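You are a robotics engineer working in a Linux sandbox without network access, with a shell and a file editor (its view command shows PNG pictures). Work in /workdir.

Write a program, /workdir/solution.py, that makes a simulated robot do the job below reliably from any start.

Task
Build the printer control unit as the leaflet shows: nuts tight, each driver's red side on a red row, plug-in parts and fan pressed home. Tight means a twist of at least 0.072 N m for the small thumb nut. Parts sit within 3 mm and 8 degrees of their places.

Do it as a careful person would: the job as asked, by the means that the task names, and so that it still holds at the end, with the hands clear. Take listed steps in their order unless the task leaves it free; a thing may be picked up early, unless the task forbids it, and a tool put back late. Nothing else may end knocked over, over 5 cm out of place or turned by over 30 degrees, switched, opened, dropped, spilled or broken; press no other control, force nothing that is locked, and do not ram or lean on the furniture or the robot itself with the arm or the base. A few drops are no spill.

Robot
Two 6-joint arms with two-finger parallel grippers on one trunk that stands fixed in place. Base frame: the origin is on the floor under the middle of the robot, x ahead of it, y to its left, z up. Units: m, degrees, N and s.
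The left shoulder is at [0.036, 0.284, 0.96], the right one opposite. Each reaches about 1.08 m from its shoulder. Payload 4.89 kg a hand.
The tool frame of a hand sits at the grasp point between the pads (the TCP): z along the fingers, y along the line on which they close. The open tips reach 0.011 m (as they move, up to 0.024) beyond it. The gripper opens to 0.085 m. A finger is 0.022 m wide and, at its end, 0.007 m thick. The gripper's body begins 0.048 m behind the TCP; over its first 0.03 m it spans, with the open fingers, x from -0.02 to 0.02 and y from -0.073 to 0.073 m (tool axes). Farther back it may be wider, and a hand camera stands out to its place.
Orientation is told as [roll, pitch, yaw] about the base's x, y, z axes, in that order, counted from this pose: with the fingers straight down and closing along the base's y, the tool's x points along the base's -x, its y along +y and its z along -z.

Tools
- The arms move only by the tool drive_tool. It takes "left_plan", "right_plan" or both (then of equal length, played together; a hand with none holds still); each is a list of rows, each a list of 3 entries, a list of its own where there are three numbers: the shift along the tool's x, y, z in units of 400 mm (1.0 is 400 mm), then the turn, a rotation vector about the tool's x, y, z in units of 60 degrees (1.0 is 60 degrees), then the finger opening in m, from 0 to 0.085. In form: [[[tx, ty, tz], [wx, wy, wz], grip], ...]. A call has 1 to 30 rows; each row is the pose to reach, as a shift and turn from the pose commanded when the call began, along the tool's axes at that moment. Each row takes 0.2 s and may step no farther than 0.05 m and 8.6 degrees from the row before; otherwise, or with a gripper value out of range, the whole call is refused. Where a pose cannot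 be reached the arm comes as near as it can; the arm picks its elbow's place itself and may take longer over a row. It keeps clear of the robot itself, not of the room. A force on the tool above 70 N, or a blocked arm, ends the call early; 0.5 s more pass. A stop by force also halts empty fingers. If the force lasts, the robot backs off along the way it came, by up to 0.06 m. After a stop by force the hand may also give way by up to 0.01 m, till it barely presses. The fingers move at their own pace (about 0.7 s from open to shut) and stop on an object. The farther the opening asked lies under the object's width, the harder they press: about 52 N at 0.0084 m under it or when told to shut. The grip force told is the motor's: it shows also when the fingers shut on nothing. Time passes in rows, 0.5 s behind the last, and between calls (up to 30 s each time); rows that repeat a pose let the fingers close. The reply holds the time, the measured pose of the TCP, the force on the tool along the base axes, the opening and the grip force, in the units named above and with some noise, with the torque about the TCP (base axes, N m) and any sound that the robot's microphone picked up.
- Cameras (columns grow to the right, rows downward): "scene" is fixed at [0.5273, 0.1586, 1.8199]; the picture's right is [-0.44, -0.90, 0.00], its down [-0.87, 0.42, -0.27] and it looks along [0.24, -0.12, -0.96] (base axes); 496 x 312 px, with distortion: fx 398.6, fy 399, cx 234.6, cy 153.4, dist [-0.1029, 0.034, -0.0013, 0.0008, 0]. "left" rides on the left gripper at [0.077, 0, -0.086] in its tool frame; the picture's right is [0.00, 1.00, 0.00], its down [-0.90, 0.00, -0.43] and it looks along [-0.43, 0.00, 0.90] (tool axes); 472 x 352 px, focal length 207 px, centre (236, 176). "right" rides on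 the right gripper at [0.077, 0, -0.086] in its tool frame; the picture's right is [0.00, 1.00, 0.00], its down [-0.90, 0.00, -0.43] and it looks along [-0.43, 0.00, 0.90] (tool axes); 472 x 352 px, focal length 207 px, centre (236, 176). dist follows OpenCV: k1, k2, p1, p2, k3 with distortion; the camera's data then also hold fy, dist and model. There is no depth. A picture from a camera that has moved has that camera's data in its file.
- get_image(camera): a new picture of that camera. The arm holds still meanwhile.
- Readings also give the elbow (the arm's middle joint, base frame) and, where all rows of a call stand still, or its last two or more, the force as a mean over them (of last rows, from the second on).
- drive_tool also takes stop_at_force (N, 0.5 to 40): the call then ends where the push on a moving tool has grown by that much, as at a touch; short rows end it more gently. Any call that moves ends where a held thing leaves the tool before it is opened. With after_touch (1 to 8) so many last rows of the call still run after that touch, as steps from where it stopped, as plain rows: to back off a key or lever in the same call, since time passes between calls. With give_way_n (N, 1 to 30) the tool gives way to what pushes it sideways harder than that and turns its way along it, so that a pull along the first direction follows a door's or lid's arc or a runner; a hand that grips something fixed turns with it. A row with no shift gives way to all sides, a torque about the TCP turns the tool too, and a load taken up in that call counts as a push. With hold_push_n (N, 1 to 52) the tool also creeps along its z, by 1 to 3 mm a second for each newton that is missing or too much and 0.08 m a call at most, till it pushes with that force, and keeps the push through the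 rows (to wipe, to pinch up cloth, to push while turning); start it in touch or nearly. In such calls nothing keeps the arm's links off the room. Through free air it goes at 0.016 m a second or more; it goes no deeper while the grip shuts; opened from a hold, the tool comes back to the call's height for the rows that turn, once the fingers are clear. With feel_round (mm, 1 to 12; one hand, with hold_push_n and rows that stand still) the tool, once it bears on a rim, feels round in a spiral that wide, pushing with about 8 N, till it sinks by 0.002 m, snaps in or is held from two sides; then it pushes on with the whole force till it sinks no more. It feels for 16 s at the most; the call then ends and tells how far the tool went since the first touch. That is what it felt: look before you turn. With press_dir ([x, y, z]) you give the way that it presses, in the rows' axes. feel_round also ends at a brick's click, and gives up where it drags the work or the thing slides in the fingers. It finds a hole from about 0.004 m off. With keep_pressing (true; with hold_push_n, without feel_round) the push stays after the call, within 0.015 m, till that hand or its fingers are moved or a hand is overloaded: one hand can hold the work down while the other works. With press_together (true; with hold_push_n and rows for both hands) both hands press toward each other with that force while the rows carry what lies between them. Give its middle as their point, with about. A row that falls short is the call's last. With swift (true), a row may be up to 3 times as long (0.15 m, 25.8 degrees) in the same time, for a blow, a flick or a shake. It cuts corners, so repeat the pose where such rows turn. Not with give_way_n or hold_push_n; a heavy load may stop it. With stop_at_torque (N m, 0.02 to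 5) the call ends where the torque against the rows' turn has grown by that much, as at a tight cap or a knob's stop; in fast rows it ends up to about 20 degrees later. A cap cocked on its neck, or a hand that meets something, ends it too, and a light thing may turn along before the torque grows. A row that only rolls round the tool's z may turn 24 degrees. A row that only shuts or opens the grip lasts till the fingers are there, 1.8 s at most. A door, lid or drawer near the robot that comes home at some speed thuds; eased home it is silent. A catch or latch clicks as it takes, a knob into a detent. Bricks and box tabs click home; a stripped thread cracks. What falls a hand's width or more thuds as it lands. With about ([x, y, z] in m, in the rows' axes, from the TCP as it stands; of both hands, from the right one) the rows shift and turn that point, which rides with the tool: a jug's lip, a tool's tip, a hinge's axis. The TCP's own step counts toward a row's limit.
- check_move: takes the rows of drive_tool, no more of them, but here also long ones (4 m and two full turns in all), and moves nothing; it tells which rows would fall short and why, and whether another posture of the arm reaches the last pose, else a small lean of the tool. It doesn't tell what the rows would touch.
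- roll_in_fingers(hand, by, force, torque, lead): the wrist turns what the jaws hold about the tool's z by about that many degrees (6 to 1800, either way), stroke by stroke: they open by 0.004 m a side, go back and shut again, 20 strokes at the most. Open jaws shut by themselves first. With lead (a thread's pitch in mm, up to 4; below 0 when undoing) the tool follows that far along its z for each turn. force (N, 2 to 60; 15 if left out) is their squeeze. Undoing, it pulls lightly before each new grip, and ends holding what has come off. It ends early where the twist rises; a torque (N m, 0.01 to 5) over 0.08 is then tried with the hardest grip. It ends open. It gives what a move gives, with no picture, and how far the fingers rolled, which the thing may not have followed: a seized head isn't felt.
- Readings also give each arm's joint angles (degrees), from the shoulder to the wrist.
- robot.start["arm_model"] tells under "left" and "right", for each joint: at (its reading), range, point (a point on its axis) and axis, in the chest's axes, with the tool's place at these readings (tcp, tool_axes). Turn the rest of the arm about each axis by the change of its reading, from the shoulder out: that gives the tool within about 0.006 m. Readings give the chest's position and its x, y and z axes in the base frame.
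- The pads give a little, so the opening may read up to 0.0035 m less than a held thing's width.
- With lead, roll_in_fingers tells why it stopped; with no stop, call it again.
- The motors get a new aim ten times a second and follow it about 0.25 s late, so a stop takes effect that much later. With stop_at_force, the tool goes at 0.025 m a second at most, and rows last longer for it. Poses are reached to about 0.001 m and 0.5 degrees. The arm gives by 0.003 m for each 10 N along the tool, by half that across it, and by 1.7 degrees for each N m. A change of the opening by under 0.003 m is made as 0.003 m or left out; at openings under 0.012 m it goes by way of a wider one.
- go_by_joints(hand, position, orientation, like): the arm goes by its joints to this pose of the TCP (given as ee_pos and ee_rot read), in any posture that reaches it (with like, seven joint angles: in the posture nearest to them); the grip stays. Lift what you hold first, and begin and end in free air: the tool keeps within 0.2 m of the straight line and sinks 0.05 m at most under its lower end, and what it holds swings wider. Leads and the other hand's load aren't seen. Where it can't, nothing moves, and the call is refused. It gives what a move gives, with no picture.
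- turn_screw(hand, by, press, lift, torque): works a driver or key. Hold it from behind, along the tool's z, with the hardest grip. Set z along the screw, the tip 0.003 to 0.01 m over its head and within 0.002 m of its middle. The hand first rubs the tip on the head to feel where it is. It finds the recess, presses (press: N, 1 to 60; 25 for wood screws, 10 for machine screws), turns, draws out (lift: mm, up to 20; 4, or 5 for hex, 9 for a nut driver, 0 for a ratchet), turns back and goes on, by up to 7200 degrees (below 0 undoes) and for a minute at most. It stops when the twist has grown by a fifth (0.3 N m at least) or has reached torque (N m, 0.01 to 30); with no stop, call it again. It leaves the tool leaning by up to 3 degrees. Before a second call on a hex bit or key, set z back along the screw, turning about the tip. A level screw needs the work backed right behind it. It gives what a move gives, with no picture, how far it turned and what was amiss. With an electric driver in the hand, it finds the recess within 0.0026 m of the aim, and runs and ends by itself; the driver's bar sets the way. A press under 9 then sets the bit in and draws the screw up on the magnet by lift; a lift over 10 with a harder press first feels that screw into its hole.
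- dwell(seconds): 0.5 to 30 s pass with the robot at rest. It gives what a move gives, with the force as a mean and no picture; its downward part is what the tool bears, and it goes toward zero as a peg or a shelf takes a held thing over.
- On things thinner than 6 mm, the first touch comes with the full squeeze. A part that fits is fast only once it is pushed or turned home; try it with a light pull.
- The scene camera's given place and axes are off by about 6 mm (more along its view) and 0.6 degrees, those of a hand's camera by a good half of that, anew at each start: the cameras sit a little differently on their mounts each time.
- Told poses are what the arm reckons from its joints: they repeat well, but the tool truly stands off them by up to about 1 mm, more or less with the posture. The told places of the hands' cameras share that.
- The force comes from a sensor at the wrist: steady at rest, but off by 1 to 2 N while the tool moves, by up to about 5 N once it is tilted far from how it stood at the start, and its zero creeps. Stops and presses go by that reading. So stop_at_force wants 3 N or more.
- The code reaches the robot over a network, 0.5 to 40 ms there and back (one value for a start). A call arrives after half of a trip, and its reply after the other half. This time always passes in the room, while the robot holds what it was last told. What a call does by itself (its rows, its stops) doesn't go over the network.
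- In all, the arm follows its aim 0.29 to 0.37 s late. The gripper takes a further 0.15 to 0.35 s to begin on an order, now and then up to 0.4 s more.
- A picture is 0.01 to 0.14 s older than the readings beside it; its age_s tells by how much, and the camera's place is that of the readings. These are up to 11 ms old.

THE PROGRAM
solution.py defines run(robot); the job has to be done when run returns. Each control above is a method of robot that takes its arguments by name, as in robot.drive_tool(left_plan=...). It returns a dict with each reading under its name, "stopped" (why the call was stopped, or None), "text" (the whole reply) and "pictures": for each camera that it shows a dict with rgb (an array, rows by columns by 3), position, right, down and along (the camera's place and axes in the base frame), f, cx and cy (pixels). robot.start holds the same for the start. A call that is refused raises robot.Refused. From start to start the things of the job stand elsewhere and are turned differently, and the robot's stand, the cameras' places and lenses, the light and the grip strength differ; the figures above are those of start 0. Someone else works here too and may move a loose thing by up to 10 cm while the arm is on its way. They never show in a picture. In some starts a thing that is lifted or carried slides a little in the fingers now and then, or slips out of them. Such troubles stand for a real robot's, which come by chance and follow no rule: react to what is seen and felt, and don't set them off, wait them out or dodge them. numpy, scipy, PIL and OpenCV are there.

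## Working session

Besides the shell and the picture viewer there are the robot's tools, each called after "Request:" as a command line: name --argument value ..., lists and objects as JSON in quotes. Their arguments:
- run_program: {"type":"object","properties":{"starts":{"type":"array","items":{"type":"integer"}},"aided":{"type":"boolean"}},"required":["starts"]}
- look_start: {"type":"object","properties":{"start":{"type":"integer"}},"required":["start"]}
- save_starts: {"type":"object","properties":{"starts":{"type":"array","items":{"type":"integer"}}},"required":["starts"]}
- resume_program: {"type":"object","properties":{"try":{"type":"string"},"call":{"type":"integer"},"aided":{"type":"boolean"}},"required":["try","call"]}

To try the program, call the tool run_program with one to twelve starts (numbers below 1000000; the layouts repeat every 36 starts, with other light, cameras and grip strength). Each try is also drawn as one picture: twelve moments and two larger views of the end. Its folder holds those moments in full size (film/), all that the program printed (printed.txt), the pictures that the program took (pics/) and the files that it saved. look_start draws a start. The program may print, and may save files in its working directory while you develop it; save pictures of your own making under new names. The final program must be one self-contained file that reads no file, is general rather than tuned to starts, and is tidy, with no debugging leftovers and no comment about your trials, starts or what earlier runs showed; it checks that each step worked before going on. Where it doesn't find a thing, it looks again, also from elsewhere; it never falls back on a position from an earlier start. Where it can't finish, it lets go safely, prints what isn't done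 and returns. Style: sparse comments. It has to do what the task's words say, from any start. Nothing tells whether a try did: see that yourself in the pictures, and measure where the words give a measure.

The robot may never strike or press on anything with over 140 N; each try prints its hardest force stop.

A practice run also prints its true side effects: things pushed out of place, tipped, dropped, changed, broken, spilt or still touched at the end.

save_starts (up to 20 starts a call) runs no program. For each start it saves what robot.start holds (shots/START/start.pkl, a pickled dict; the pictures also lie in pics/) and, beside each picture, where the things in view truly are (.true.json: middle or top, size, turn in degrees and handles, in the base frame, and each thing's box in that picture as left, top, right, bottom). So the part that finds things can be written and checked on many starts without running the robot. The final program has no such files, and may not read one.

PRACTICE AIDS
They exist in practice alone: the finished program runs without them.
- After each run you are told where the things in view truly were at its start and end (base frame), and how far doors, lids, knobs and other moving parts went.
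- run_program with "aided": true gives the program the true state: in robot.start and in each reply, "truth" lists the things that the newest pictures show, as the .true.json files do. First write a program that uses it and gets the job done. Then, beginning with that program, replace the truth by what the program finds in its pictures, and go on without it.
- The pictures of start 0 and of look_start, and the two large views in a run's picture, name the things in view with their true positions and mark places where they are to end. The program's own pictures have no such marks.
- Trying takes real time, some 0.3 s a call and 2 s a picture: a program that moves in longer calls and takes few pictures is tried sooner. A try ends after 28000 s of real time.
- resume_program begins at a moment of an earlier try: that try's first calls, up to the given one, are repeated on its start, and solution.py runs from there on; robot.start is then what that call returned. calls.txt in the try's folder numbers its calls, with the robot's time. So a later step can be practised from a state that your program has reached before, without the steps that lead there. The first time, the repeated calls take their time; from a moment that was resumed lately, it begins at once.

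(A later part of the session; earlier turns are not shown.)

```bash
cd /workdir; cat dev/p3_models.py dev/p4_vision.py
```

```text
# ---------------------------------------------------------------- the things of the job (mm)

BOTH = (-1, 1)
STUDS = [(79 * i, 19 * j) for i in BOTH for j in BOTH]
DECK, BLOCK_TOP, STUD_TOP, STANDOFF_TOP, PCB_TOP, SOCKET_TOP = 36, 44, 56, 12, 1.6, 9.7
SOCKETS = {
    'driver': [(x, 14.5) for x in (-39, -13, 13, 39)], 'red fuse': [(-50, -15)], 'blue fuse': [(-27, -15)],
    'plug': [(27, -17), (51, -17)], 'relay': [(0, -17)]}


def mark(colour, x, y, sx, sy, z, trust=1.0, sides=4):
    return box(colour, x, y, sx, sy, z - 0.1, z + 0.02, trust=trust, sides=sides)


def supply_solids():
    yield box('case', 0, 0, 215, 115, 0, 31, trust=0.15)
    yield box('deck', 0, 0, 207.5, 109, 31, DECK, trust=0.3)
    yield mark('gold', -60, -45, 40.4, 12.4, DECK)
    for j in BOTH:
        yield box('orange', 0, 44 * j, 40.2, 12, DECK, BLOCK_TOP)
        yield mark('hole', 0, 44 * j, 30.3, 3.2, BLOCK_TOP, 0.3)
    for x, y in STUDS:
        yield rod('steel', x, y, 3.6, DECK, STUD_TOP)


def board_solids():
    top = SOCKET_TOP
    yield box('pcb', 0, 0, 180, 56, 0, PCB_TOP, trust=0.5)
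    yield mark('yellow', 0, -26.85, 140.8, 2.5, PCB_TOP)
    for x, y in STUDS:
        yield mark('gold', x, y, 11.5, 11.5, PCB_TOP, sides=28)
    for x, y in SOCKETS['driver']:
        yield box('red', x - 6.35, y, 4.7, 22.5, PCB_TOP, top)
        yield box('black', x + 2.35, y, 12.6, 22.5, PCB_TOP, top - 0.05, trust=0.5)
    for colour in ('red', 'blue'):
        x, y = SOCKETS[colour + ' fuse'][0]
        yield box(colour, x, y, 9.3, 20.9, PCB_TOP, top)
        yield mark('hole', x, y, 1.55, 14.6, top)
    x, y = SOCKETS['relay'][0]
    yield box('yellow', x, y, 17.5, 15, PCB_TOP, top)
    for i in BOTH:
        yield mark('hole', x + 4 * i, y, 1.5, 6.6, top)
    for x, y in SOCKETS['plug']:
        yield box('green', x, y, 11.3, 15.5, PCB_TOP, top)
        yield mark('hole', x, y, 6.5, 11.1, top)


def driver_solids():
    yield box('blue', 0, 0, 9.4, 14.2, 4.6, 16)
    yield box('pale', 0, 0, 10.2, 20.3, 2.5, 4.5, trust=0.3)
    for i, colour in zip(BOTH, ('red', 'black')):
        yield box(colour, 6.35 * i, 0, 2.55, 20.5, 0, 4.6)
        yield box('pins', 6.35 * i, 0, 0.64, 18.4, -6, 0, trust=0)


def fuse_solids(colour):
    yield box(colour, 0, 0, 3.9, 18.3, 0, 10.2, 0.2)
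    yield box(colour, 0, 0, 5.2, 19.2, 10.2, 12.5, 0.2)
    for j in BOTH:
        yield box('steel', 0, 4.65 * j, 0.7, 5.3, -6.3, 0, trust=0.5)


def relay_solids():
    yield box('yellow', 0, 0, 16.2, 14.8, 2, 20.2, 0.3)
    yield box('black', 0, 0, 16.1, 14.6, 0, 2)
    for i in BOTH:
        yield box('steel', 4 * i, 0, 0.8, 6, -7, 0, trust=0.2)


def plug_solids():
    yield box('green', 0, 0, 12.1, 15.9, 0, 13.9, 0.2)
    yield box('green', 0, 0, 5.8, 10.8, -7.1, 0)
    for j in BOTH:
        yield box('black', 6.05, 3.8 * j, 0.1, 3.9, 2.9, 7.8)


def fan_solids():
    yield box('orange', 0, 0, 44, 93.8, 35.9, 40.1)
    yield box('black', 0, 0, 40, 40, 40.1, 50, trust=0.5)
    for j in BOTH:
        yield box('orange', 0, 44.15 * j, 44, 5.5, 0, 35.9)
        yield box('orange', 0, 44 * j, 30, 2.7, -6.9, 0)


def caddy_solids():
    yield box('case', 0, 0, 186, 88, 0, 5, trust=0)
    for x in (-66, -22, 22, 66):
        yield box('case', x, 26, 21.5, 26.5, 5, 12, trust=0)
        yield from (mark('hole', x + 6.35 * i, 26, 2.6, 19.5, 12) for i in BOTH)
    for x, sx, sy in ((-80, 13, 26), (-40, 13, 26), (0, 20.5, 20), (40, 15.5, 21), (80, 15.5, 21)):
        yield box('case', x, -26, sx, sy, 5, 12, trust=0)
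    yield from (mark('hole', x, -26, 2.6, 15.5, 12) for x in (-80, -40))
    yield from (mark('hole', x, -26, 2.6, 7.5, 12) for x in (-4, 4))
    yield from (mark('hole', x, -26, 8, 12, 12) for x in (40, 80))


SHAPES = {kind: Shape(solids) for kind, solids in {
    'supply': supply_solids(), 'board': board_solids(), 'caddy': caddy_solids(), 'fan': fan_solids(),
    'driver': driver_solids(), 'relay': relay_solids(), 'plug': plug_solids(),
    'rest': [box('table', 0, 0, 122, 50, -12, 0, trust=0)], 'red fuse': fuse_solids('red'), 'blue fuse': fuse_solids('blue'),
    'standoff': [rod('white', 0, 0, 13.1, 0, 12)] + [mark('hole', 0, 0, 4.3, 4.3, z, sides=28) for z in (0.08, 12)],
    'large nut': [rod('brass', 0, 0, 23, 4, 12), rod('brass', 0, 0, 14, 0, 4), mark('hole', 0, 0, 6, 6, 12, sides=28)],
    'nut': [rod('brass', 0, 0, 15.6, 4, 12), rod('brass', 0, 0, 10, 0, 4)]
    + [mark('hole', 0, 0, 4.5, 4.5, z, sides=28) for z in (0.08, 12)]}.items()}

SUSPECTS = {  # the loose things that a patch of colour may belong to
    'orange': ('fan',), 'blue': ('driver', 'blue fuse'), 'green': ('plug',), 'red': ('red fuse', 'driver'),
    'warm': ('relay', 'nut', 'large nut', 'driver'), 'bright': ('standoff',)}
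RESTS = {  # the directions in a thing that can point up when it lies still, the likeliest first
    'supply': [Z], 'board': [Z], 'fan': [X, Y, Z, -Z], 'relay': [Y, X, -Z], 'plug': [X, -X, Y, -Y, -Z],
    'driver': [unit(side - Z / 4) for side in (X, -X, Y, -Y)] + [unit(side + Z / 6) for side in (X, -X)] + [Z, -Z],
    'red fuse': [unit(X + Z / 20), Z], 'blue fuse': [unit(X + Z / 20), Z],
    'standoff': [Z, X], 'nut': [Z, -Z, X], 'large nut': [Z]}
ROUND, FUSES, FIXTURES = ('standoff', 'nut', 'large nut'), ('red fuse', 'blue fuse'), ('supply', 'caddy', 'rest', 'other')

CAMERA = frame([0.077, 0, -0.0863], axes(unit(np.array([-0.903, 0, -0.43])), unit(np.array([-0.43, 0, 0.903]))))


def fingertip(opening):
    """How far the fingertips lie beyond the TCP, in mm."""
    return np.sqrt(57.15 ** 2 - (opening / 2 - 6) ** 2) - 32.85


@functools.lru_cache(maxsize=200)
def gripper(opening):
    """The hand in its tool frame: rubber, plate and backing of each finger, the links, the body, the camera."""
    g, tip, solids = opening / 2, fingertip(opening) - 0.4, []
    reach = np.linspace(g + 30, 63 + g / 4, 3)
    for j in BOTH:
        solids += [box('black', 0, j * (g + 0.65), 22, 1.3, tip - 37.5, tip),
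                   box('steel', 0, j * (g + 3.9), 22, 5.2, tip - 37.5, tip),
                   box('black', 0, j * (g + 9.65), 15, 6.3, tip - 37.5, tip - 6.8, trust=0.4),
                   box('black', 0, j * (g + 9), 28, 20, tip - 48, tip - 37.5, trust=0)]
        inner = np.linspace(g - 1, min(g, 14) + 5, 3)
        solids += [box('black', 0, j * (a + b) / 2, 39, b - a, tip - 62 - 19 * k, tip - 42 - 19 * k, trust=0)
                   for k, (a, b) in enumerate(zip(inner, reach))]
    return Shape(solids + [box('black', 0, 0, 44, 72, -80, -48, trust=0), box('black', 0, 0, 44, 130, -100, -75, trust=0),
                           rod('black', 0, 0, 84, -290, -80, trust=0), box('black', 66, 0, 56, 32, -125, -91, trust=0)])


# ---------------------------------------------------------------- seeing

OPPONENT = np.array([[0.3, 0.59, 0.11], [0.7, -0.7, 0], [0.4, 0.4, -0.8]], np.float32)
HUES = {  # middle and half width in degrees, least saturation
    'red': (357, 14, 0.13), 'blue': (220, 24, 0.19), 'green': (143, 32, 0.11), 'warm': (47, 15, 0.13), 'orange': (23, 10, 0.15)}


def edge_channels():
    """For each pair of inner and outer colour, the mix of channels that steps down across their edge."""
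    value = LOOK_OF @ OPPONENT.T
    step = value[:, None] - value[None]
    coloured = np.linalg.norm(step[..., 1:], axis=-1) > 30
    coloured[TINT['hole']] = coloured[:, TINT['hole']] = False
    channel = unit(step * np.where(coloured[..., None], (0.15, 1, 1), (1, 0, 0)))
    unsigned = ~coloured & (np.abs(step[..., 0]) < 50)
    channel[unsigned] = (1, 0, 0)
    return channel, unsigned


CHANNEL, UNSIGNED = edge_channels()


def ramp(value, low, high):
    return np.clip((value - low) / (high - low), 0, 1)


def neutral(rgb):
    """The picture with its commonest tint made grey."""
    some = rgb[::4, ::4].reshape(-1, 3)
    some = some[(some.min(1) > 45) & (some.max(1) < 245)]
    cast, ratio = np.zeros(3), np.log(some / some.mean(1, keepdims=True))
    for width in (0.25, 0.12, 0.06, 0.04):
        grey = np.linalg.norm(ratio - cast, axis=1) < width
        cast = np.median(ratio[grey], 0) if grey.sum() > 50 else cast
    return np.minimum(rgb * np.exp(cast.max() - cast).astype(np.float32), 255)


def streak(degrees, half=18):
    end = np.round(half * np.array([np.cos(degrees * DEG), np.sin(degrees * DEG)])).astype(int)
    return cv2.line(np.zeros((2 * half + 1,) * 2, np.uint8), (half - end).tolist(), (half + end).tolist(), 1)


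class View:
    """A picture from a hand's camera."""

    def __init__(self, picture, arm):
        self.rgb = neutral(picture['rgb'].astype(np.float32))
        self.image = self.rgb @ OPPONENT.T
        self.f, self.centre = picture['f'], np.array([picture['cx'], picture['cy']]) - 0.5
        self.size = np.array(self.rgb.shape[1::-1])
        told = Rotation.from_matrix(np.stack([picture[k] for k in ('right', 'down', 'along')], 1)).as_matrix()
        self.arm, self.tool = arm, frame(arm.pose[:3, 3], told @ CAMERA[:3, :3].T)
        self.gripper = gripper(round(max(arm.width, 0), 1))

    @property
    def pose(self):
        return self.tool @ self.arm.mount

    def pixels(self, points):
        """Picture coordinates of points in the camera's frame."""
        return self.centre + self.f * points[..., :2] / np.maximum(points[..., 2:], 1e-3)

    def project(self, points):
        return self.pixels(apply(inv(self.pose), points))

    def rays(self, uv):
        return unit(np.concatenate([(uv - self.centre) / self.f, np.ones_like(uv[..., :1], float)], -1))

    def on_plane(self, uv, z):
        pose = self.pose
        ray = self.rays(np.asarray(uv, float)) @ pose[:3, :3].T
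        return pose[:3, 3] + ray * (np.expand_dims(z, -1) - pose[2, 3]) / np.minimum(ray[..., 2:], -1e-3)

    def within(self, uv, margin=2):
        return ((uv >= margin) & (uv <= self.size - 1 - margin)).all(-1)

    @staticmethod
    def sample(image, uv):
        uv = uv.astype(np.float32)
        return cv2.remap(image, uv[..., 0], uv[..., 1], cv2.INTER_LINEAR)

    def covered(self, things):
        """Mask of the pixels that these shapes, posed in the base frame, fill."""
        uv = np.mgrid[1:self.size[1]:3, 1:self.size[0]:3][::-1].transpose(1, 2, 0)
        depth = first_hit([(shape, inv(self.pose) @ T) for shape, T in things], self.rays(uv.reshape(-1, 2)))[0]
        mask = np.isfinite(depth).reshape(uv.shape[:2]).repeat(3, 0).repeat(3, 1)
        return np.pad(mask, (0, 2), 'edge')[:self.size[1], :self.size[0]].astype(np.uint8)

    def free(self):
        """Mask of the pixels that the hand leaves free."""
        return (1 - self.covered([(self.gripper, self.tool)])).astype(np.float32)

    def signs(self):
        """For each of SIGNS, how much each pixel shows it, from 0 to 1."""
        hue, saturation, value = cv2.split(cv2.cvtColor(cv2.GaussianBlur(self.rgb, (0, 0), 0.6), cv2.COLOR_RGB2HSV))
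        strength = saturation * value / (value / 4 + 90)
        vivid, maps = ramp(strength, 0.2, 0.4), []
        for middle, half, least in HUES.values():
            tinted = strength * ramp(np.abs((hue - middle + 180) % 360 - 180), half + 4, half - 3)
            nearby = cv2.dilate(tinted, np.ones((5, 5), np.uint8))
            maps.append(ramp(tinted, least, least + 0.2) * ramp(tinted / (nearby + 1e-3), 0.35, 0.7))
        light = self.image[..., 0]
        filled = np.where(self.free > 0, light, np.median(light[self.free > 0]))
        ground = cv2.medianBlur(np.clip(filled, 0, 255).astype(np.uint8), 51).astype(np.float32)
        smooth = cv2.medianBlur(light.astype(np.uint8), 3)
        around = np.max([cv2.morphologyEx(smooth, cv2.MORPH_OPEN, streak(a)) for a in range(0, 180, 15)], 0).astype(np.float32)
        bright = ramp((light - around) / np.clip(np.minimum(0.7 * around + 15, 255 - around), 25, None), 0.12, 0.45) * (1 - vivid)
        dark = ramp(1 - light / (ground + 1), 0.15, 0.5)
        odd = ramp(np.abs(light - ground) / (ground + 20), 0.03, 0.25) * (1 - vivid)
        return np.array(maps + [bright, dark, odd], np.float32) * self.free

    def evidence(self):
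        """The signs, one above the other. Glare counts a little for any colour, and orange for its neighbours."""
        share = np.eye(len(SIGNS), dtype=np.float32)
        share[:5, SIGNS.index('bright')] = 0.35
        share[[SIGNS.index('red'), SIGNS.index('warm')], SIGNS.index('orange')] = 0.45
        return np.minimum(np.tensordot(share, self.signs, 1), 1).reshape(-1, self.size[0])

    @functools.lru_cache(maxsize=100)
    def blobs(self, sign):
        """Patches that show a sign: the pixels of each."""
        mask = (self.signs[SIGNS.index(sign)] > 0.5).astype(np.uint8)
        mask = cv2.morphologyEx(mask, cv2.MORPH_CLOSE, np.ones((3, 3), np.uint8))
        count, labels, stats, _ = cv2.connectedComponentsWithStats(mask)
        return [np.argwhere(labels == k)[:, ::-1] for k in range(1, count) if stats[k, 4] >= 12]

    def shows(self, point, radius=0.0):
        """Whether a ball lies in the free part of the picture."""
        seen = apply(inv(self.pose), point) + radius * np.array([(0, 0, 0), X, -X, Y, -Y])
        uv = self.pixels(seen)
        return bool(self.within(uv).all() and self.sample(self.free, uv[None]).min() > 0.5)


def first_hit(things, rays):
    """Depth and colour that rays from the camera meet; things are (shape, pose in the camera)."""
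    depth, tint = np.full(len(rays), np.inf), np.zeros(len(rays), int)
    for shape, T in things:
        centre = apply(T, shape.centre)
        some = np.flatnonzero(centre @ centre - (rays @ centre) ** 2 < shape.radius ** 2)
        if len(some):
            d, solid = shape.cast(inv(T)[:3, 3], rays[some] @ T[:3, :3])
            nearer = d < depth[some]
            depth[some[nearer]], tint[some[nearer]] = d[nearer], shape.tint[solid[nearer]]
    return depth, tint


def skin_counts(shape, poses, view):
    """What each patch of the shape's skin counts in this view, for each pose."""
    _, normals, tint, counts = shape.skin
    sight = np.einsum('nij,ni->nj', poses[:, :3, :3], view.pose[:3, 3] - poses[:, :3, 3]) - shape.centre
    counts, bright = counts[(sight @ DIRECTIONS.T).argmax(1)], tint == TINT['white']
    counts[:, bright] *= ramp(poses[:, 2, :3] @ normals[bright].T, 0.1, 0.5)
    return counts


def agreement(shape, poses, views):
    """For each pose, the area in mm2 whose colour agrees less the area where it doesn't, and their sum."""
    points, _, tint, _ = shape.skin
    score, area = np.zeros((2, len(poses)))
    for view in views:
        T = (inv(view.pose) @ poses).astype(np.float32)
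        seen = T[:, :3, :3] @ points.T + T[:, :3, 3:]
        scale = np.float32(view.f) / np.maximum(seen[:, 2], np.float32(1e-3))
        u, v = (seen[:, k] * scale + np.float32(view.centre[k]) for k in (0, 1))
        counts = skin_counts(shape, poses, view) * cv2.remap(view.free, u, v, cv2.INTER_NEAREST)
        rows = np.clip(v, 0, view.size[1] - 1) + SIGN_OF[tint] * view.size[1]
        shown = cv2.remap(view.evidence, u, rows.astype(np.float32), cv2.INTER_LINEAR)
        score, area = score + 2 * (counts * (shown - BAR_OF[tint])).sum(1), area + counts.sum(1)
    return score, area


def climb(shape, T, views, spreads, rounds=5, count=48, along=np.eye(4)):
    """Random search round a pose for the best agreement; spreads are in mm and degrees, along the given axes."""
    spreads, random = np.array(spreads) * np.repeat((MM, DEG), 3), np.random.default_rng(1)
    for scale in 0.65 ** np.arange(rounds):
        steps = random.normal(size=(count, 6)) * spreads * scale @ np.kron(np.eye(2), along[:3, :3].T)
        steps[0] = 0
        poses = np.tile(T, (count, 1, 1))
        poses[:, :3, :3] = Rotation.from_rotvec(steps[:, 3:]).as_matrix() @ T[:3, :3]
        poses[:, :3, 3] = apply(T, shape.centre) + steps[:, :3] - poses[:, :3, :3] @ shape.centre
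        score, area = agreement(shape, poses, views)
        T = poses[score.argmax()]
    return T, score.max(), score.max() / max(area[score.argmax()], 1)


def find_edges(view, shape, T, others, reach):
    """Looks for the shape's outline within reach pixels of where the pose T (in the camera) puts it."""
    points, out, solid, weight = shape.outline(inv(T)[:3, 3], (1.6 if shape.radius < 0.04 else 3) / view.f)
    seen = apply(T, points)
    uv = view.pixels(seen)
    normal = unit(view.pixels(apply(T, points + out * 1e-4)) - uv)
    keep = view.within(uv, reach + 2) & (seen[:, 2] > 0.02)
    points, solid, weight, seen, uv, normal = (a[keep] for a in (points, solid, weight, seen, uv, normal))
    things, distance, inner = [(shape, T)] + others, np.linalg.norm(seen, axis=1), shape.tint[solid]
    depth_in, tint_in = first_hit(things, view.rays(uv - normal * 0.7))
    depth_out, outer = first_hit(things, view.rays(uv + normal * 1.0))
    keep = (tint_in == inner) & (outer != inner) & (depth_out > distance - 3 * MM) & (depth_in > distance - 6 * MM)
    if shape is not view.gripper:
        for side in BOTH:
            keep &= np.isinf(first_hit([(view.gripper, inv(view.arm.mount))], view.rays(uv + normal * side))[0])
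    points, weight, uv, normal, inner, outer = (a[keep] for a in (points, weight, uv, normal, inner, outer))
    if not len(points):
        return points, uv, normal, weight, weight
    offsets = np.arange(-reach - 2, reach + 2.1, 0.5)
    profile = view.sample(view.image, uv[:, None] + normal[:, None] * offsets[:, None])
    profile = (profile * CHANNEL[inner, outer][:, None]).sum(-1).astype(np.float32)
    slope = cv2.filter2D(profile, -1, np.array([[0.1, 0.25, 0.2, 0, -0.2, -0.25, -0.1]], np.float32))
    slope = np.where(UNSIGNED[inner, outer][:, None], np.abs(slope), slope)
    left, mid, right = slope[:, 2:-4], slope[:, 3:-3], slope[:, 4:-2]
    score = np.where((mid >= left) & (mid > right), mid, 0) * np.exp(-(offsets[3:-3] / reach) ** 2)
    best, row = score.argmax(1), np.arange(len(points))
    left, mid, right = left[row, best], mid[row, best], right[row, best]
    offset = offsets[3:-3][best] + 0.25 * (right - left) / np.maximum(2 * mid - left - right, 1e-6)
    strength = np.where(score[row, best] > 0, mid, 0)
    offset = np.where(strength > 0, offset, 0)
    return points, uv + normal * offset[:, None], normal, weight, strength ** 2 / (strength ** 2 + 6 ** 2)


class Fit:
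    """Least squares on outlines.

    Each term is (view, shape, pose in that camera as a function of x, other things in the base frame).
    x has a zero-mean prior with the given spreads. quality is the share of the outline that was found.
    """

    def __init__(self, terms, spreads, reaches):
        def errors(x):
            return np.concatenate([((view.pixels(apply(pose(x), f[0])) - f[1]) * f[2]).sum(1)
                                   for (view, _, pose, _), f in zip(terms, found)])

        x = np.zeros(len(spreads))
        for reach in reaches:
            found = [find_edges(view, shape, pose(x), [(s, inv(view.pose) @ T) for s, T in others], reach)
                     for view, shape, pose, others in terms]
            weight, clear = (np.concatenate([f[k] for f in found]) for k in (3, 4))
            error, step = errors(x), np.zeros(len(x))
            J = np.stack([(errors(x + change * 1e-3) - error) / 1e-3 for change in np.diag(spreads)], 1)
            for scale in reach * np.array([1, 0.6, 0.4, 0.3, 0.25]):
                w = weight * clear / (1 + ((error + J @ step) / scale) ** 2) ** 2
                step = -np.linalg.solve(J.T @ (J * w[:, None]) + np.eye(len(x)), J.T @ (w * error) + x / spreads)
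            x = x + step * spreads
        self.x, self.support = x, (weight * clear * np.exp(-errors(x) ** 2 / 0.8)).sum()
        self.length = max(weight.sum(), 10)
        self.quality = self.support / self.length


def refine(shape, T, views, spreads, others=(), pivot=None, reaches=(4, 2.5, 2)):
    """Fits a pose to the outline. spreads, in mm and degrees, count along and about the pivot's axes."""
    pivot = frame(apply(T, shape.centre)) if pivot is None else pivot
    rest = inv(pivot) @ T

    def moved(start):
        return lambda x: start @ frame(x[:3], rot(x[3:])) @ rest

    fit = Fit([(view, shape, moved(inv(view.pose) @ pivot), others) for view in views],
              np.array(spreads) * np.repeat((MM, DEG), 3), reaches)
    fit.pose = moved(pivot)(fit.x)
    return fit
```

```bash
cd /workdir; cat dev/p5_arm.py dev/p6_scene.py
```

```text
# ---------------------------------------------------------------- arms

UPPER_ARM, FOREARM, SIDESTEP, WRIST, HAND = 0.425, 0.392, 0.134, 0.1, 0.242
SHOULDER = np.array([0.06, 0.42, 0.96])
JOINT_LOW = np.array([-165, -90, 13, -60, 14, -171])
JOINT_HIGH = np.array([165, 108, 160, 268, 165, 171])
MIRROR = {'left': np.ones(3), 'right': np.array([1.0, -1.0, 1.0])}


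class Setback(Exception):
    """A step did not go as planned and has to be taken up anew."""


class Missing(Setback):
    """A thing that is needed has to be searched for."""


def joints(hand, T):
    """Joint angles for a tool pose."""
    x, z, p = (T[:3, k] * MIRROR[hand] for k in (0, 2, 3))
    w = p - HAND * z - SHOULDER
    pan = -np.arcsin(min(SIDESTEP / np.hypot(w[0], w[1]), 1)) - np.arctan2(w[1], w[0])
    ahead, side = np.array([np.cos(pan), -np.sin(pan), 0]), np.array([np.sin(pan), np.cos(pan), 0])
    n = unit(np.cross(z, side))
    w = w - WRIST * n
    bend = ((w @ ahead) ** 2 + w[2] ** 2 - UPPER_ARM ** 2 - FOREARM ** 2) / (2 * UPPER_ARM * FOREARM)
    elbow = np.arccos(np.clip(bend, -1, 1))
    lift = np.arctan2(w @ ahead, w[2]) - np.arctan2(FOREARM * np.sin(elbow), UPPER_ARM + FOREARM * bend)
    return np.array([pan, lift, elbow, lift + elbow - np.arctan2(-n[2], n @ ahead), np.arccos(-z @ side),
                     np.arctan2(np.cross(n, x) @ z, -n @ x)]) / DEG


def tool_pose(hand, q):
    pan, lift, elbow, pitch, swing, roll = q * DEG
    ahead, side = np.array([np.cos(pan), -np.sin(pan), 0]), np.array([np.sin(pan), np.cos(pan), 0])
    n = ahead * np.cos(lift + elbow - pitch) - Z * np.sin(lift + elbow - pitch)
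    z = np.cross(side, n) * np.sin(swing) - side * np.cos(swing)
    x = np.cross(z, n) * np.sin(roll) - n * np.cos(roll)
    p = SHOULDER - side * SIDESTEP + n * WRIST + z * HAND
    for length, angle in ((UPPER_ARM, lift), (FOREARM, lift + elbow)):
        p = p + length * (ahead * np.sin(angle) + Z * np.cos(angle))
    x, z, p = (v * MIRROR[hand] for v in (x, z, p))
    return frame(p, axes(np.cross(z, x), z))


def straight(A, B, step=40, turn=7.5):
    """Poses from just after A to B, at most step mm and turn degrees apart."""
    distance, angle = gap(A, B)
    count = max(int(np.ceil(max(distance / step, angle / turn))), 1)
    change = np.concatenate([B[:3, 3] - A[:3, 3], rotvec(B @ inv(A))])
    return [nudged(A, change * k / count) for k in range(1, count + 1)]


class Arm:
    """One arm with its gripper and camera. Openings are in mm."""

    def __init__(self, robot, hand, readings):
        self.robot, self.hand, self.readings = robot, hand, readings
        self.opening = min(self.width, 85)
        self.mount = CAMERA
        self.held, self.hold, self.span = None, None, 0

    @property
    def pose(self):
        turn = Rotation.from_euler('xyz', self.readings[self.hand + '_ee_rot'], degrees=True)
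        return frame(self.readings[self.hand + '_ee_pos'], turn.as_matrix() @ DOWN)

    @property
    def width(self):
        return self.readings[self.hand + '_grip_width'] / MM

    @property
    def force(self):
        return np.array(self.readings[self.hand + '_ft_force'])

    @property
    def gripping(self):
        """Whether the fingers stand as far apart as the thing that they were to close on."""
        return max(self.span - 3.8, 0.8) < self.width < self.span + 2.5

    def spans(self, point):
        """Whether the hand can work at a point from straight above."""
        return joints(self.hand, downward(point + Z * 0.03))[2] > JOINT_LOW[2] + 6

    def leeway(self, *poses):
        """How many degrees the joints stay inside their limits at these poses."""
        q = np.array([joints(self.hand, T) for T in poses])
        return min((q - JOINT_LOW).min(), (JOINT_HIGH - q).min())

    def call(self, control, **arguments):
        try:
            reply = getattr(self.robot, control)(**arguments)
        except self.robot.Refused as refusal:
            raise Setback(f'{control} was refused: {refusal}')
        self.readings.update(reply)
        return reply

    def follow(self, path, opening=None, **options):
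        """Drives through the poses; returns why the arm stopped early, if it did."""
        self.opening = self.opening if opening is None else float(np.clip(opening, 0, 85))
        while path:
            back, rows = inv(self.pose), []
            for T in path[:30]:
                turn = rotvec(back @ T) / DEG
                if rows and np.linalg.norm(turn) > 160:
                    break
                rows.append([((back @ T)[:3, 3] / 0.4).tolist(), (turn / 60).tolist(), self.opening * MM])
            path = path[len(rows):]
            stopped = self.call('drive_tool', **{self.hand + '_plan': rows}, **options)['stopped']
            if stopped:
                return stopped
        return None

    def line(self, T, opening=None, step=40, rest=0, **options):
        return self.follow(straight(self.pose, T, step) + [T] * rest, opening, **options)

    def settle(self, T, within=0.25):
        for _ in range(3):
            distance, angle = gap(self.pose, T)
            if distance < within and angle < within:
                break
            self.line(T)

    def grip(self, opening):
        self.follow([self.pose], opening)

    def look(self):
        return View(self.robot.get_image(camera=self.hand)['pictures'][self.hand], self)


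# ---------------------------------------------------------------- what lies where

DEBUG = []
NOTE = print
LANDMARK = {'supply': 'warm', 'board': 'blue'}
MOUNT_SPREADS = np.repeat((3 * MM, 0.35 * DEG), 3)


class Thing:
    def __init__(self, kind, pose, shape=None):
        self.kind, self.pose, self.shape = kind, pose, shape or SHAPES[kind]
        self.placed, self.failures, self.views, self.quality = False, 0, [], 1

    @property
    def centre(self):
        return apply(self.pose, self.shape.centre)

    @property
    def solid(self):
        return self.shape, self.pose

    def distance(self, points):
        return self.shape.distance(apply(inv(self.pose), points))


@functools.lru_cache
def resting_turns(kind, rest=0):
    up, step = RESTS[kind][rest], 3 if SHAPES[kind].radius > 0.08 else 10
    lying = Rotation.align_vectors([Z], [up])[0].as_matrix()
    yaws = [0] if kind in ROUND and abs(up[2]) == 1 else range(0, 360, step)
    return np.array([rot(Z * yaw * DEG) @ lying for yaw in yaws])


def guesses(kind, turns, view, sign, blob, floor):
    """Poses of a thing on the floor given, one for each turn, that put its patch of that sign on the blob."""
    shape = SHAPES[kind]
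    poses = np.tile(np.eye(4), (len(turns), 1, 1))
    poses[:, :3, :3] = turns
    poses[:, :3, 3] = view.on_plane(blob.mean(0), floor) - turns @ shape.centre
    poses[:, 2, 3] = floor - (turns[:, 2] @ shape.corners.T).min(1)
    for _ in range(2):
        counts = skin_counts(shape, poses, view) * (SIGN_OF[shape.skin[2]] == SIGNS.index(sign))
        middle = counts @ shape.skin[0] / np.maximum(counts.sum(1, keepdims=True), 1e-6)
        middle = np.einsum('nij,nj->ni', turns, middle) + poses[:, :3, 3]
        poses[:, :3, 3] += view.on_plane(np.tile(blob.mean(0), (len(turns), 1)), middle[:, 2]) - middle
    return poses


def best_of(shape, poses, views, count):
    """The poses that agree best, leaving out near copies of a better one."""
    chosen = []
    for T in poses[np.argsort(-agreement(shape, poses, views)[0])[:25 * count]]:
        if len(chosen) < count and all(gap(T, other)[0] > 15 or gap(T, other)[1] > 60 for other in chosen):
            chosen.append(T)
    return chosen


def nearest_views(views, point, count):
    seeing = [view for view in views if view.shows(point, 8 * MM)]
    return sorted(seeing, key=lambda view: np.linalg.norm(view.pose[:3, 3] - point))[:count]


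class Scene:
    """The table, the line where the leaflets stand, and the things in front of them."""

    def __init__(self):
        self.things, self.table, self.front, self.back, self.sides = [], None, None, None, None

    def all(self, *kinds):
        return [thing for thing in self.things if thing.kind in kinds]

    def one(self, kind):
        return next(iter(self.all(kind)), None)

    def loose(self, kind):
        return [thing for thing in self.all(kind) if not thing.placed]

    def others(self, thing):
        return [other.solid for other in self.things if other is not thing]

    def room(self, shape, T, skip=()):
        """The least distance in mm from a shape to the things and the leaflets; 30 at most."""
        corners, into = apply(T, shape.corners), inv(T)
        least = min(30 * MM, self.back - corners[:, 0].max())
        for thing in self.things:
            if thing not in skip and shape.distance(apply(into, thing.centre)) < thing.shape.radius + max(least, 0):
                dots = apply(into @ thing.pose, thing.shape.dots)
                dots = dots[(np.abs(dots - shape.centre) < shape.extent + max(least, 0)).all(1)]
                least = min(least, thing.distance(corners).min(), shape.distance(dots).min(initial=1))
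        return least / MM

    def height(self, shape, T):
        """How many mm a shape stays above the table."""
        return (apply(T, shape.corners)[:, 2].min() - self.table) / MM

    def find_large(self, kind, sign, views, floors):
        shape, turns, found = SHAPES[kind], resting_turns(kind), []
        for view in views:
            for blob in sorted(view.blobs(sign), key=len)[-8:]:
                where = view.on_plane(blob.mean(0), np.mean(floors))
                if len(blob) > 30 and where[0] < (self.back or 1.2) and abs(where[1]) < 0.7:
                    poses = np.concatenate([guesses(kind, turns, view, sign, blob, floor) for floor in floors])
                    found += best_of(shape, poses, [view], len(floors))
        if not found:
            return None
        lift = 1 if len(floors) == 1 else 6
        results = [climb(shape, T, nearest_views(views, apply(T, shape.centre), 5), (4, 4, lift, 0, 0, 2))
                   for T in best_of(shape, np.array(found), views, 5)]
        T, _, share = max(results, key=lambda result: result[1])
        return T if share > 0.25 else None

    def shift(self, thing, T):
        """Gives a thing a new pose; what is built on the supply goes along."""
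        change = T @ inv(thing.pose)
        for other in self.things:
            if other is thing or thing.placed and other.placed:
                other.pose = change @ other.pose

    def locate(self, thing, view, held=()):
        """Measures the supply or the board in a picture; tells whether it was found."""
        for T in (thing.pose, None):
            if T is None:
                T = self.find_large(thing.kind, LANDMARK[thing.kind], [view], [thing.pose[2, 3]])
                if T is None or thing.placed and gap(T, thing.pose)[1] > 60:
                    return False
            fit = refine(thing.shape, T, [view], (3, 3, 1, 0.15, 0.15, 1.5), self.others(thing) + list(held), reaches=(6, 4, 2.5, 2))
            DEBUG.append(('locate', thing.kind, fit.quality, fit.support, gap(fit.pose, thing.pose)))
            if fit.quality > 0.33 and fit.support > 60:
                self.shift(thing, fit.pose)
                thing.views = [view]
                return True
        return False

    def plan_view(self, views, image, height, scale):
        """The mean of image(view) over the views, laid flat at a height; also the x and y of rows and columns."""
        xs, ys = np.arange(0.55, 1.25, scale), np.arange(-0.6, 0.7, scale)
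        points = np.stack([*np.meshgrid(xs, ys, indexing='ij'), np.full((len(xs), len(ys)), height)], -1)
        total, weight = np.zeros((2, len(xs), len(ys)), np.float32)
        for view in views:
            uv = view.project(points)
            free = cv2.erode(view.free * (1 - view.covered(self.others(None))), np.ones((7, 7), np.uint8))
            say = view.sample(free, uv) / np.linalg.norm(points - view.pose[:3, 3], axis=-1) ** 4
            total, weight = total + say * view.sample(image(view), uv), weight + say
        return (total / np.maximum(weight, 1e-6)).astype(np.float32), xs, ys

    def find_bounds(self, views):
        """The white feet of the leaflets make one long bright step across the table, and its front edge another."""
        def steps(view):
            return np.clip(-cv2.Sobel(np.log(view.image[..., 0] + 20), -1, 0, 1, ksize=5) / -40, -1, 1)

        plan, xs, _ = self.plan_view(views, steps, self.table, 2 * MM)
        depths = apply(self.one('supply').pose, SHAPES['supply'].corners)[:, 0]
        self.back = xs[(plan.mean(1) * (xs > depths.max() - 0.01)).argmax()]
        self.front = xs[(np.abs(np.median(plan, 1)) * (xs < min(depths.min() + 0.02, self.back - 0.2))).argmax()]

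    def find_caddy(self, views):
        """The caddy is as grey as the table, but its slots and the sides of its blocks are dark."""
        def grooves(view):
            light = np.log(cv2.GaussianBlur(view.image[..., 0], (0, 0), 0.7) + 20)
            grey = 1 - cv2.dilate(view.signs[:5].max(0), np.ones((9, 9), np.uint8))
            return np.minimum(cv2.morphologyEx(light, cv2.MORPH_BLACKHAT, np.ones((9, 9), np.uint8)), 0.6) * grey

        shape, scale, half = SHAPES['caddy'], 2.5 * MM, 42
        plan, xs, ys = self.plan_view(views, grooves, self.table + 10 * MM, scale)
        plan[xs > self.back - 0.01] = 0
        grid = np.stack([*np.mgrid[-half:half + 1, -half:half + 1] * scale, np.full((2 * half + 1,) * 2, 10 * MM)], -1)
        blocks = (shape.distance(grid) < 0).astype(np.float32)
        plate = (shape.distance(grid - Z * 8 * MM) < 0).astype(np.float32)
        pattern, found = blocks - plate * blocks.sum() / plate.sum(), []
        for yaw in range(0, 360, 3):
            turned = cv2.warpAffine(pattern, cv2.getRotationMatrix2D((half, half), yaw, 1), pattern.shape)
            _, score, _, (column, row) = cv2.minMaxLoc(cv2.filter2D(plan, -1, turned, borderType=cv2.BORDER_CONSTANT))
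            found.append((score, frame([xs[row], ys[column], self.table], rot(Z * yaw * DEG))))
        fits = [refine(shape, T, nearest_views(views, T[:3, 3], 3), (4, 4, 0.5, 0.1, 0.1, 3), self.others(None), reaches=(5, 4, 3, 2))
                for _, T in sorted(found, key=lambda entry: -entry[0])[:6]]
        best = max(fits, key=lambda fit: fit.support)
        if best.quality > 0.25:
            self.things.append(Thing('caddy', best.pose))

    def floors(self, point):
        """The heights of the surfaces that a small thing near this point may lie on."""
        floors = [self.table]
        for kind, levels in (('caddy', (5, 12)), ('supply', (DECK,)), ('board', (PCB_TOP, SOCKET_TOP))):
            for thing in self.all(kind):
                if (np.abs(apply(inv(thing.pose), point)[:2]) < thing.shape.half[0, :2] + 0.03).all():
                    floors += [thing.pose[2, 3] + level * MM for level in levels]
        return floors

    def hidden(self, camera, point):
        """Whether something stands between a camera and what lies at a point."""
        to = apply(inv(camera), point)
        solids = [(thing.shape, inv(camera) @ thing.pose) for thing in self.things if np.linalg.norm(thing.centre - point) > 8 * MM]
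        return first_hit(solids, unit(to)[None])[0][0] < np.linalg.norm(to) - 10 * MM

    def witnesses(self, views, point, count=3):
        return nearest_views([view for view in views if not self.hidden(view.pose, point)], point, count)

    def weigh(self, kind, T, views, leaning):
        """A thing fitted to the views by colour and then by outline, with a merit for how well it fits and rests."""
        shape, give = SHAPES[kind], np.array((2, 2, 3, 12, 12, 6) if leaning else (2, 2, 0.3, 1, 1, 6))
        T = climb(shape, T, views, give * 0.8, 5 if leaning else 3, 48 if leaning else 24)[0]
        near = [thing.solid for thing in self.things if thing.distance(apply(T, shape.centre)) < 0.04]
        fit = refine(shape, T, views, give, near, reaches=(2.5, 2))
        (score,), (area,) = agreement(shape, fit.pose[None], views)
        thing = Thing(kind, fit.pose)
        thing.views, thing.share, thing.quality = views, score / max(area, 1), fit.quality
        afloat = abs(min(self.room(shape, fit.pose), self.height(shape, fit.pose))) * (fit.pose[2, 2] < 0.95 or kind in ROUND)
        usual = abs(fit.pose[2, :3] @ RESTS[kind][0]) > 0.9 and fit.pose[2, 2] > -0.5
        thing.merit = (score + 3 * fit.support - 1.2 * fit.length) / len(views) + 25 * usual - 20 * max(afloat - 1, 0)
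        return thing

    def identify(self, sign, view, blob, views, tries=3):
        """The thing that best explains a blob, or an unknown obstacle, or None."""
        found, floors = [], self.floors(view.on_plane(blob.mean(0), self.table + 8 * MM))
        for floor, kind in itertools.product(floors, SUSPECTS[sign]):
            point = view.on_plane(blob.mean(0), floor + 8 * MM)
            seeing = [view] + [other for other in self.witnesses(views, point) if other is not view][:2]
            for rest, up in enumerate(RESTS[kind]):
                if up[2] < 1 or kind not in FUSES or floor > self.table:
                    poses = guesses(kind, resting_turns(kind, rest), view, sign, blob, floor)
                    for T in best_of(SHAPES[kind], poses, seeing, 1 if rest else tries - 1):
                        T, score, _ = climb(SHAPES[kind], T, seeing, (1.5, 1.5, 0, 0, 0, 5), 2, 20)
                        found.append((score / len(seeing) * (1 if rest else 1.3), kind, T, seeing))
        found.sort(key=lambda entry: -entry[0])
        found = [self.weigh(kind, T, seeing, leaning) for score, kind, T, seeing in found[:tries] if score > 0
                 for leaning in {False, len(floors) > 1}]
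        thing = max(found, key=lambda thing: thing.merit, default=None)
        DEBUG.append((sign, len(blob), found, thing and self.accounts(thing, view, blob, 1.2)))
        if thing and thing.merit > 35 and thing.quality > 0.3 and self.accounts(thing, view, blob, 1.2) > 0.75:
            return thing
        spread = view.on_plane(blob, self.table + 10 * MM)
        (x, y), sides, yaw = cv2.minAreaRect((spread[:, :2] / MM).astype(np.float32))
        if sign != 'bright' and min(sides) > 14 and len(floors) == 1:
            shape = Shape([box('table', 0, 0, *sides, 0, 28, trust=0)])
            return Thing('other', frame([x * MM, y * MM, self.table], rot(Z * yaw * DEG)), shape)
        return None

    @staticmethod
    def accounts(thing, view, blob, slack):
        """The share of a blob's pixels that look at a thing, or past it by less than slack mm."""
        eye, radius = view.pose[:3, 3], thing.shape.radius + slack * MM
        rays = view.rays(blob[::1 + len(blob) // 40].astype(float)) @ view.pose[:3, :3].T
        nearest = rays @ (thing.centre - eye)
        if np.linalg.norm(eye + rays * nearest[:, None] - thing.centre, axis=1).min() > radius:
            return 0
        depths = nearest[:, None] + np.arange(-radius, radius, 1.5 * slack * MM)
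        return (thing.distance(eye + rays[:, None] * depths[..., None]).min(1) < slack * MM).mean()

    def take_in(self, views):
        """Adds what these views show that is not known yet."""
        blobs = [(sign, view, blob) for view in views for sign in SUSPECTS for blob in view.blobs(sign)]
        blobs = [(sign, view, blob, view.on_plane(blob.mean(0), self.table + 6 * MM)) for sign, view, blob in blobs]
        blobs.sort(key=lambda b: (list(SUSPECTS).index(b[0]), not b[1].shows(b[3], 12 * MM), -len(b[2])))
        for sign, view, blob, where in blobs:
            distance = np.linalg.norm(view.pose[:3, 3] - where)
            area = len(blob) * (distance / view.f / MM) ** 2
            inside = self.front - 0.02 < where[0] < self.back - 4 * MM and abs(where[1]) < 0.66
            if not inside or distance > (0.42 if len(views) > 1 else 0.3) or area < 30 or not view.shows(where, 12 * MM * (len(views) == 1)):
                continue
            if any(self.accounts(thing, view, blob, 3) > 0.5 for thing in self.things if thing.kind not in ('caddy', 'rest')):
                continue
            thing = self.on_table(view, sign, blob, views) and self.identify(sign, view, blob, views)
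            if thing:
                self.things.append(thing)

    def review(self, view, target=None):
        """Forgets the loose things that have gone, measures the target anew, and adds what has turned up."""
        if target and target.kind in LANDMARK and not self.locate(target, view):
            raise Setback(f'the {target.kind} is not where it was')
        for thing in [thing for thing in self.things if thing.kind not in FIXTURES + ('board',) and not thing.placed]:
            near = np.linalg.norm(thing.centre - view.pose[:3, 3]) < 0.25
            if thing is target or near and view.shows(thing.centre, 10 * MM) and not self.hidden(view.pose, thing.centre):
                blobs = [(sign, blob) for sign in SUSPECTS if thing.kind in SUSPECTS[sign] for blob in view.blobs(sign)
                         if self.accounts(thing, view, blob, 4) > 0.4]
                if not blobs or thing is target:
                    self.things.remove(thing)
                if blobs and thing is target:
                    sign, blob = max(blobs, key=lambda entry: len(entry[1]) * (thing.kind != 'driver' or entry[0] == 'blue'))
                    unmoved = agreement(thing.shape, thing.pose[None], [view])[0][0] > 0
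                    better = self.identify(sign, view, blob, thing.views * int(unmoved), 6)
                    if better and better.kind != 'other':
                        vars(thing).update(vars(better), failures=thing.failures)
                    else:
                        thing.failures += 1
                    if thing.failures < 5:
                        self.things.append(thing)
        self.take_in([view])

    def on_table(self, view, sign, blob, views):
        """Whether other views show the blob's colour at the same place, unlike things on the floor."""
        points = view.on_plane(np.tile(blob[len(blob) // 2], (12, 1)), self.table + np.linspace(0, 0.06, 12))
        others = [other for other in self.witnesses(views, points[1], count=4) if other is not view]
        votes = [other.sample(cv2.dilate(other.signs[SIGNS.index(sign)], np.ones((7, 7), np.uint8)), other.project(points)[None])[0]
                 for other in others]
        return not others or np.mean(votes, 0).max() > 0.3


def find_mount(view):
    """How a camera sits on its hand, from where it sees the fingers."""
    def fit(start, reaches):
        result = Fit([(view, view.gripper, lambda x: inv(nudged(start, x)), [])], MOUNT_SPREADS, reaches)
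        return result.support, nudged(start, result.x)

    starts = [shifted(CAMERA, CAMERA[:3, :3] @ offset * MM) for offset in itertools.product((-6, -3, 0, 3, 6), (-4, 0, 4), (-4, 0, 4))]
    return fit(max((fit(start, (4, 3)) for start in starts), key=lambda result: result[0])[1], (3, 2))[1]


def calibrate(views, things):
    """Refines the cameras' mounts together with the poses of large, level things that several views show."""
    arms = list(dict.fromkeys(view.arm for view in views))

    def mount(arm, x):
        return nudged(arm.mount, x[6 * arms.index(arm):])

    def pose(thing, x):
        k = 6 * len(arms) + 4 * things.index(thing)
        return nudged(thing.pose, np.concatenate([x[k:k + 3], Z * x[k + 3]]))

    terms = [(view, view.gripper, lambda x, arm=arm: inv(mount(arm, x)), [])
             for arm in arms for view in [view for view in views if view.arm is arm][:3]]
    terms += [(view, thing.shape, lambda x, v=view, t=thing: inv(v.tool @ mount(v.arm, x)) @ pose(t, x),
               [other.solid for other in things if other is not thing])
              for thing in things for view in views if np.linalg.norm(view.pose[:3, 3] - thing.centre) < 0.36]
    x = Fit(terms, np.concatenate([MOUNT_SPREADS] * len(arms) + [[3 * MM] * 3 + [DEG]] * len(things)), (4, 3, 2, 2)).x
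    for thing in things:
        thing.pose = pose(thing, x)
    for arm in arms:
        arm.mount = mount(arm, x)
```

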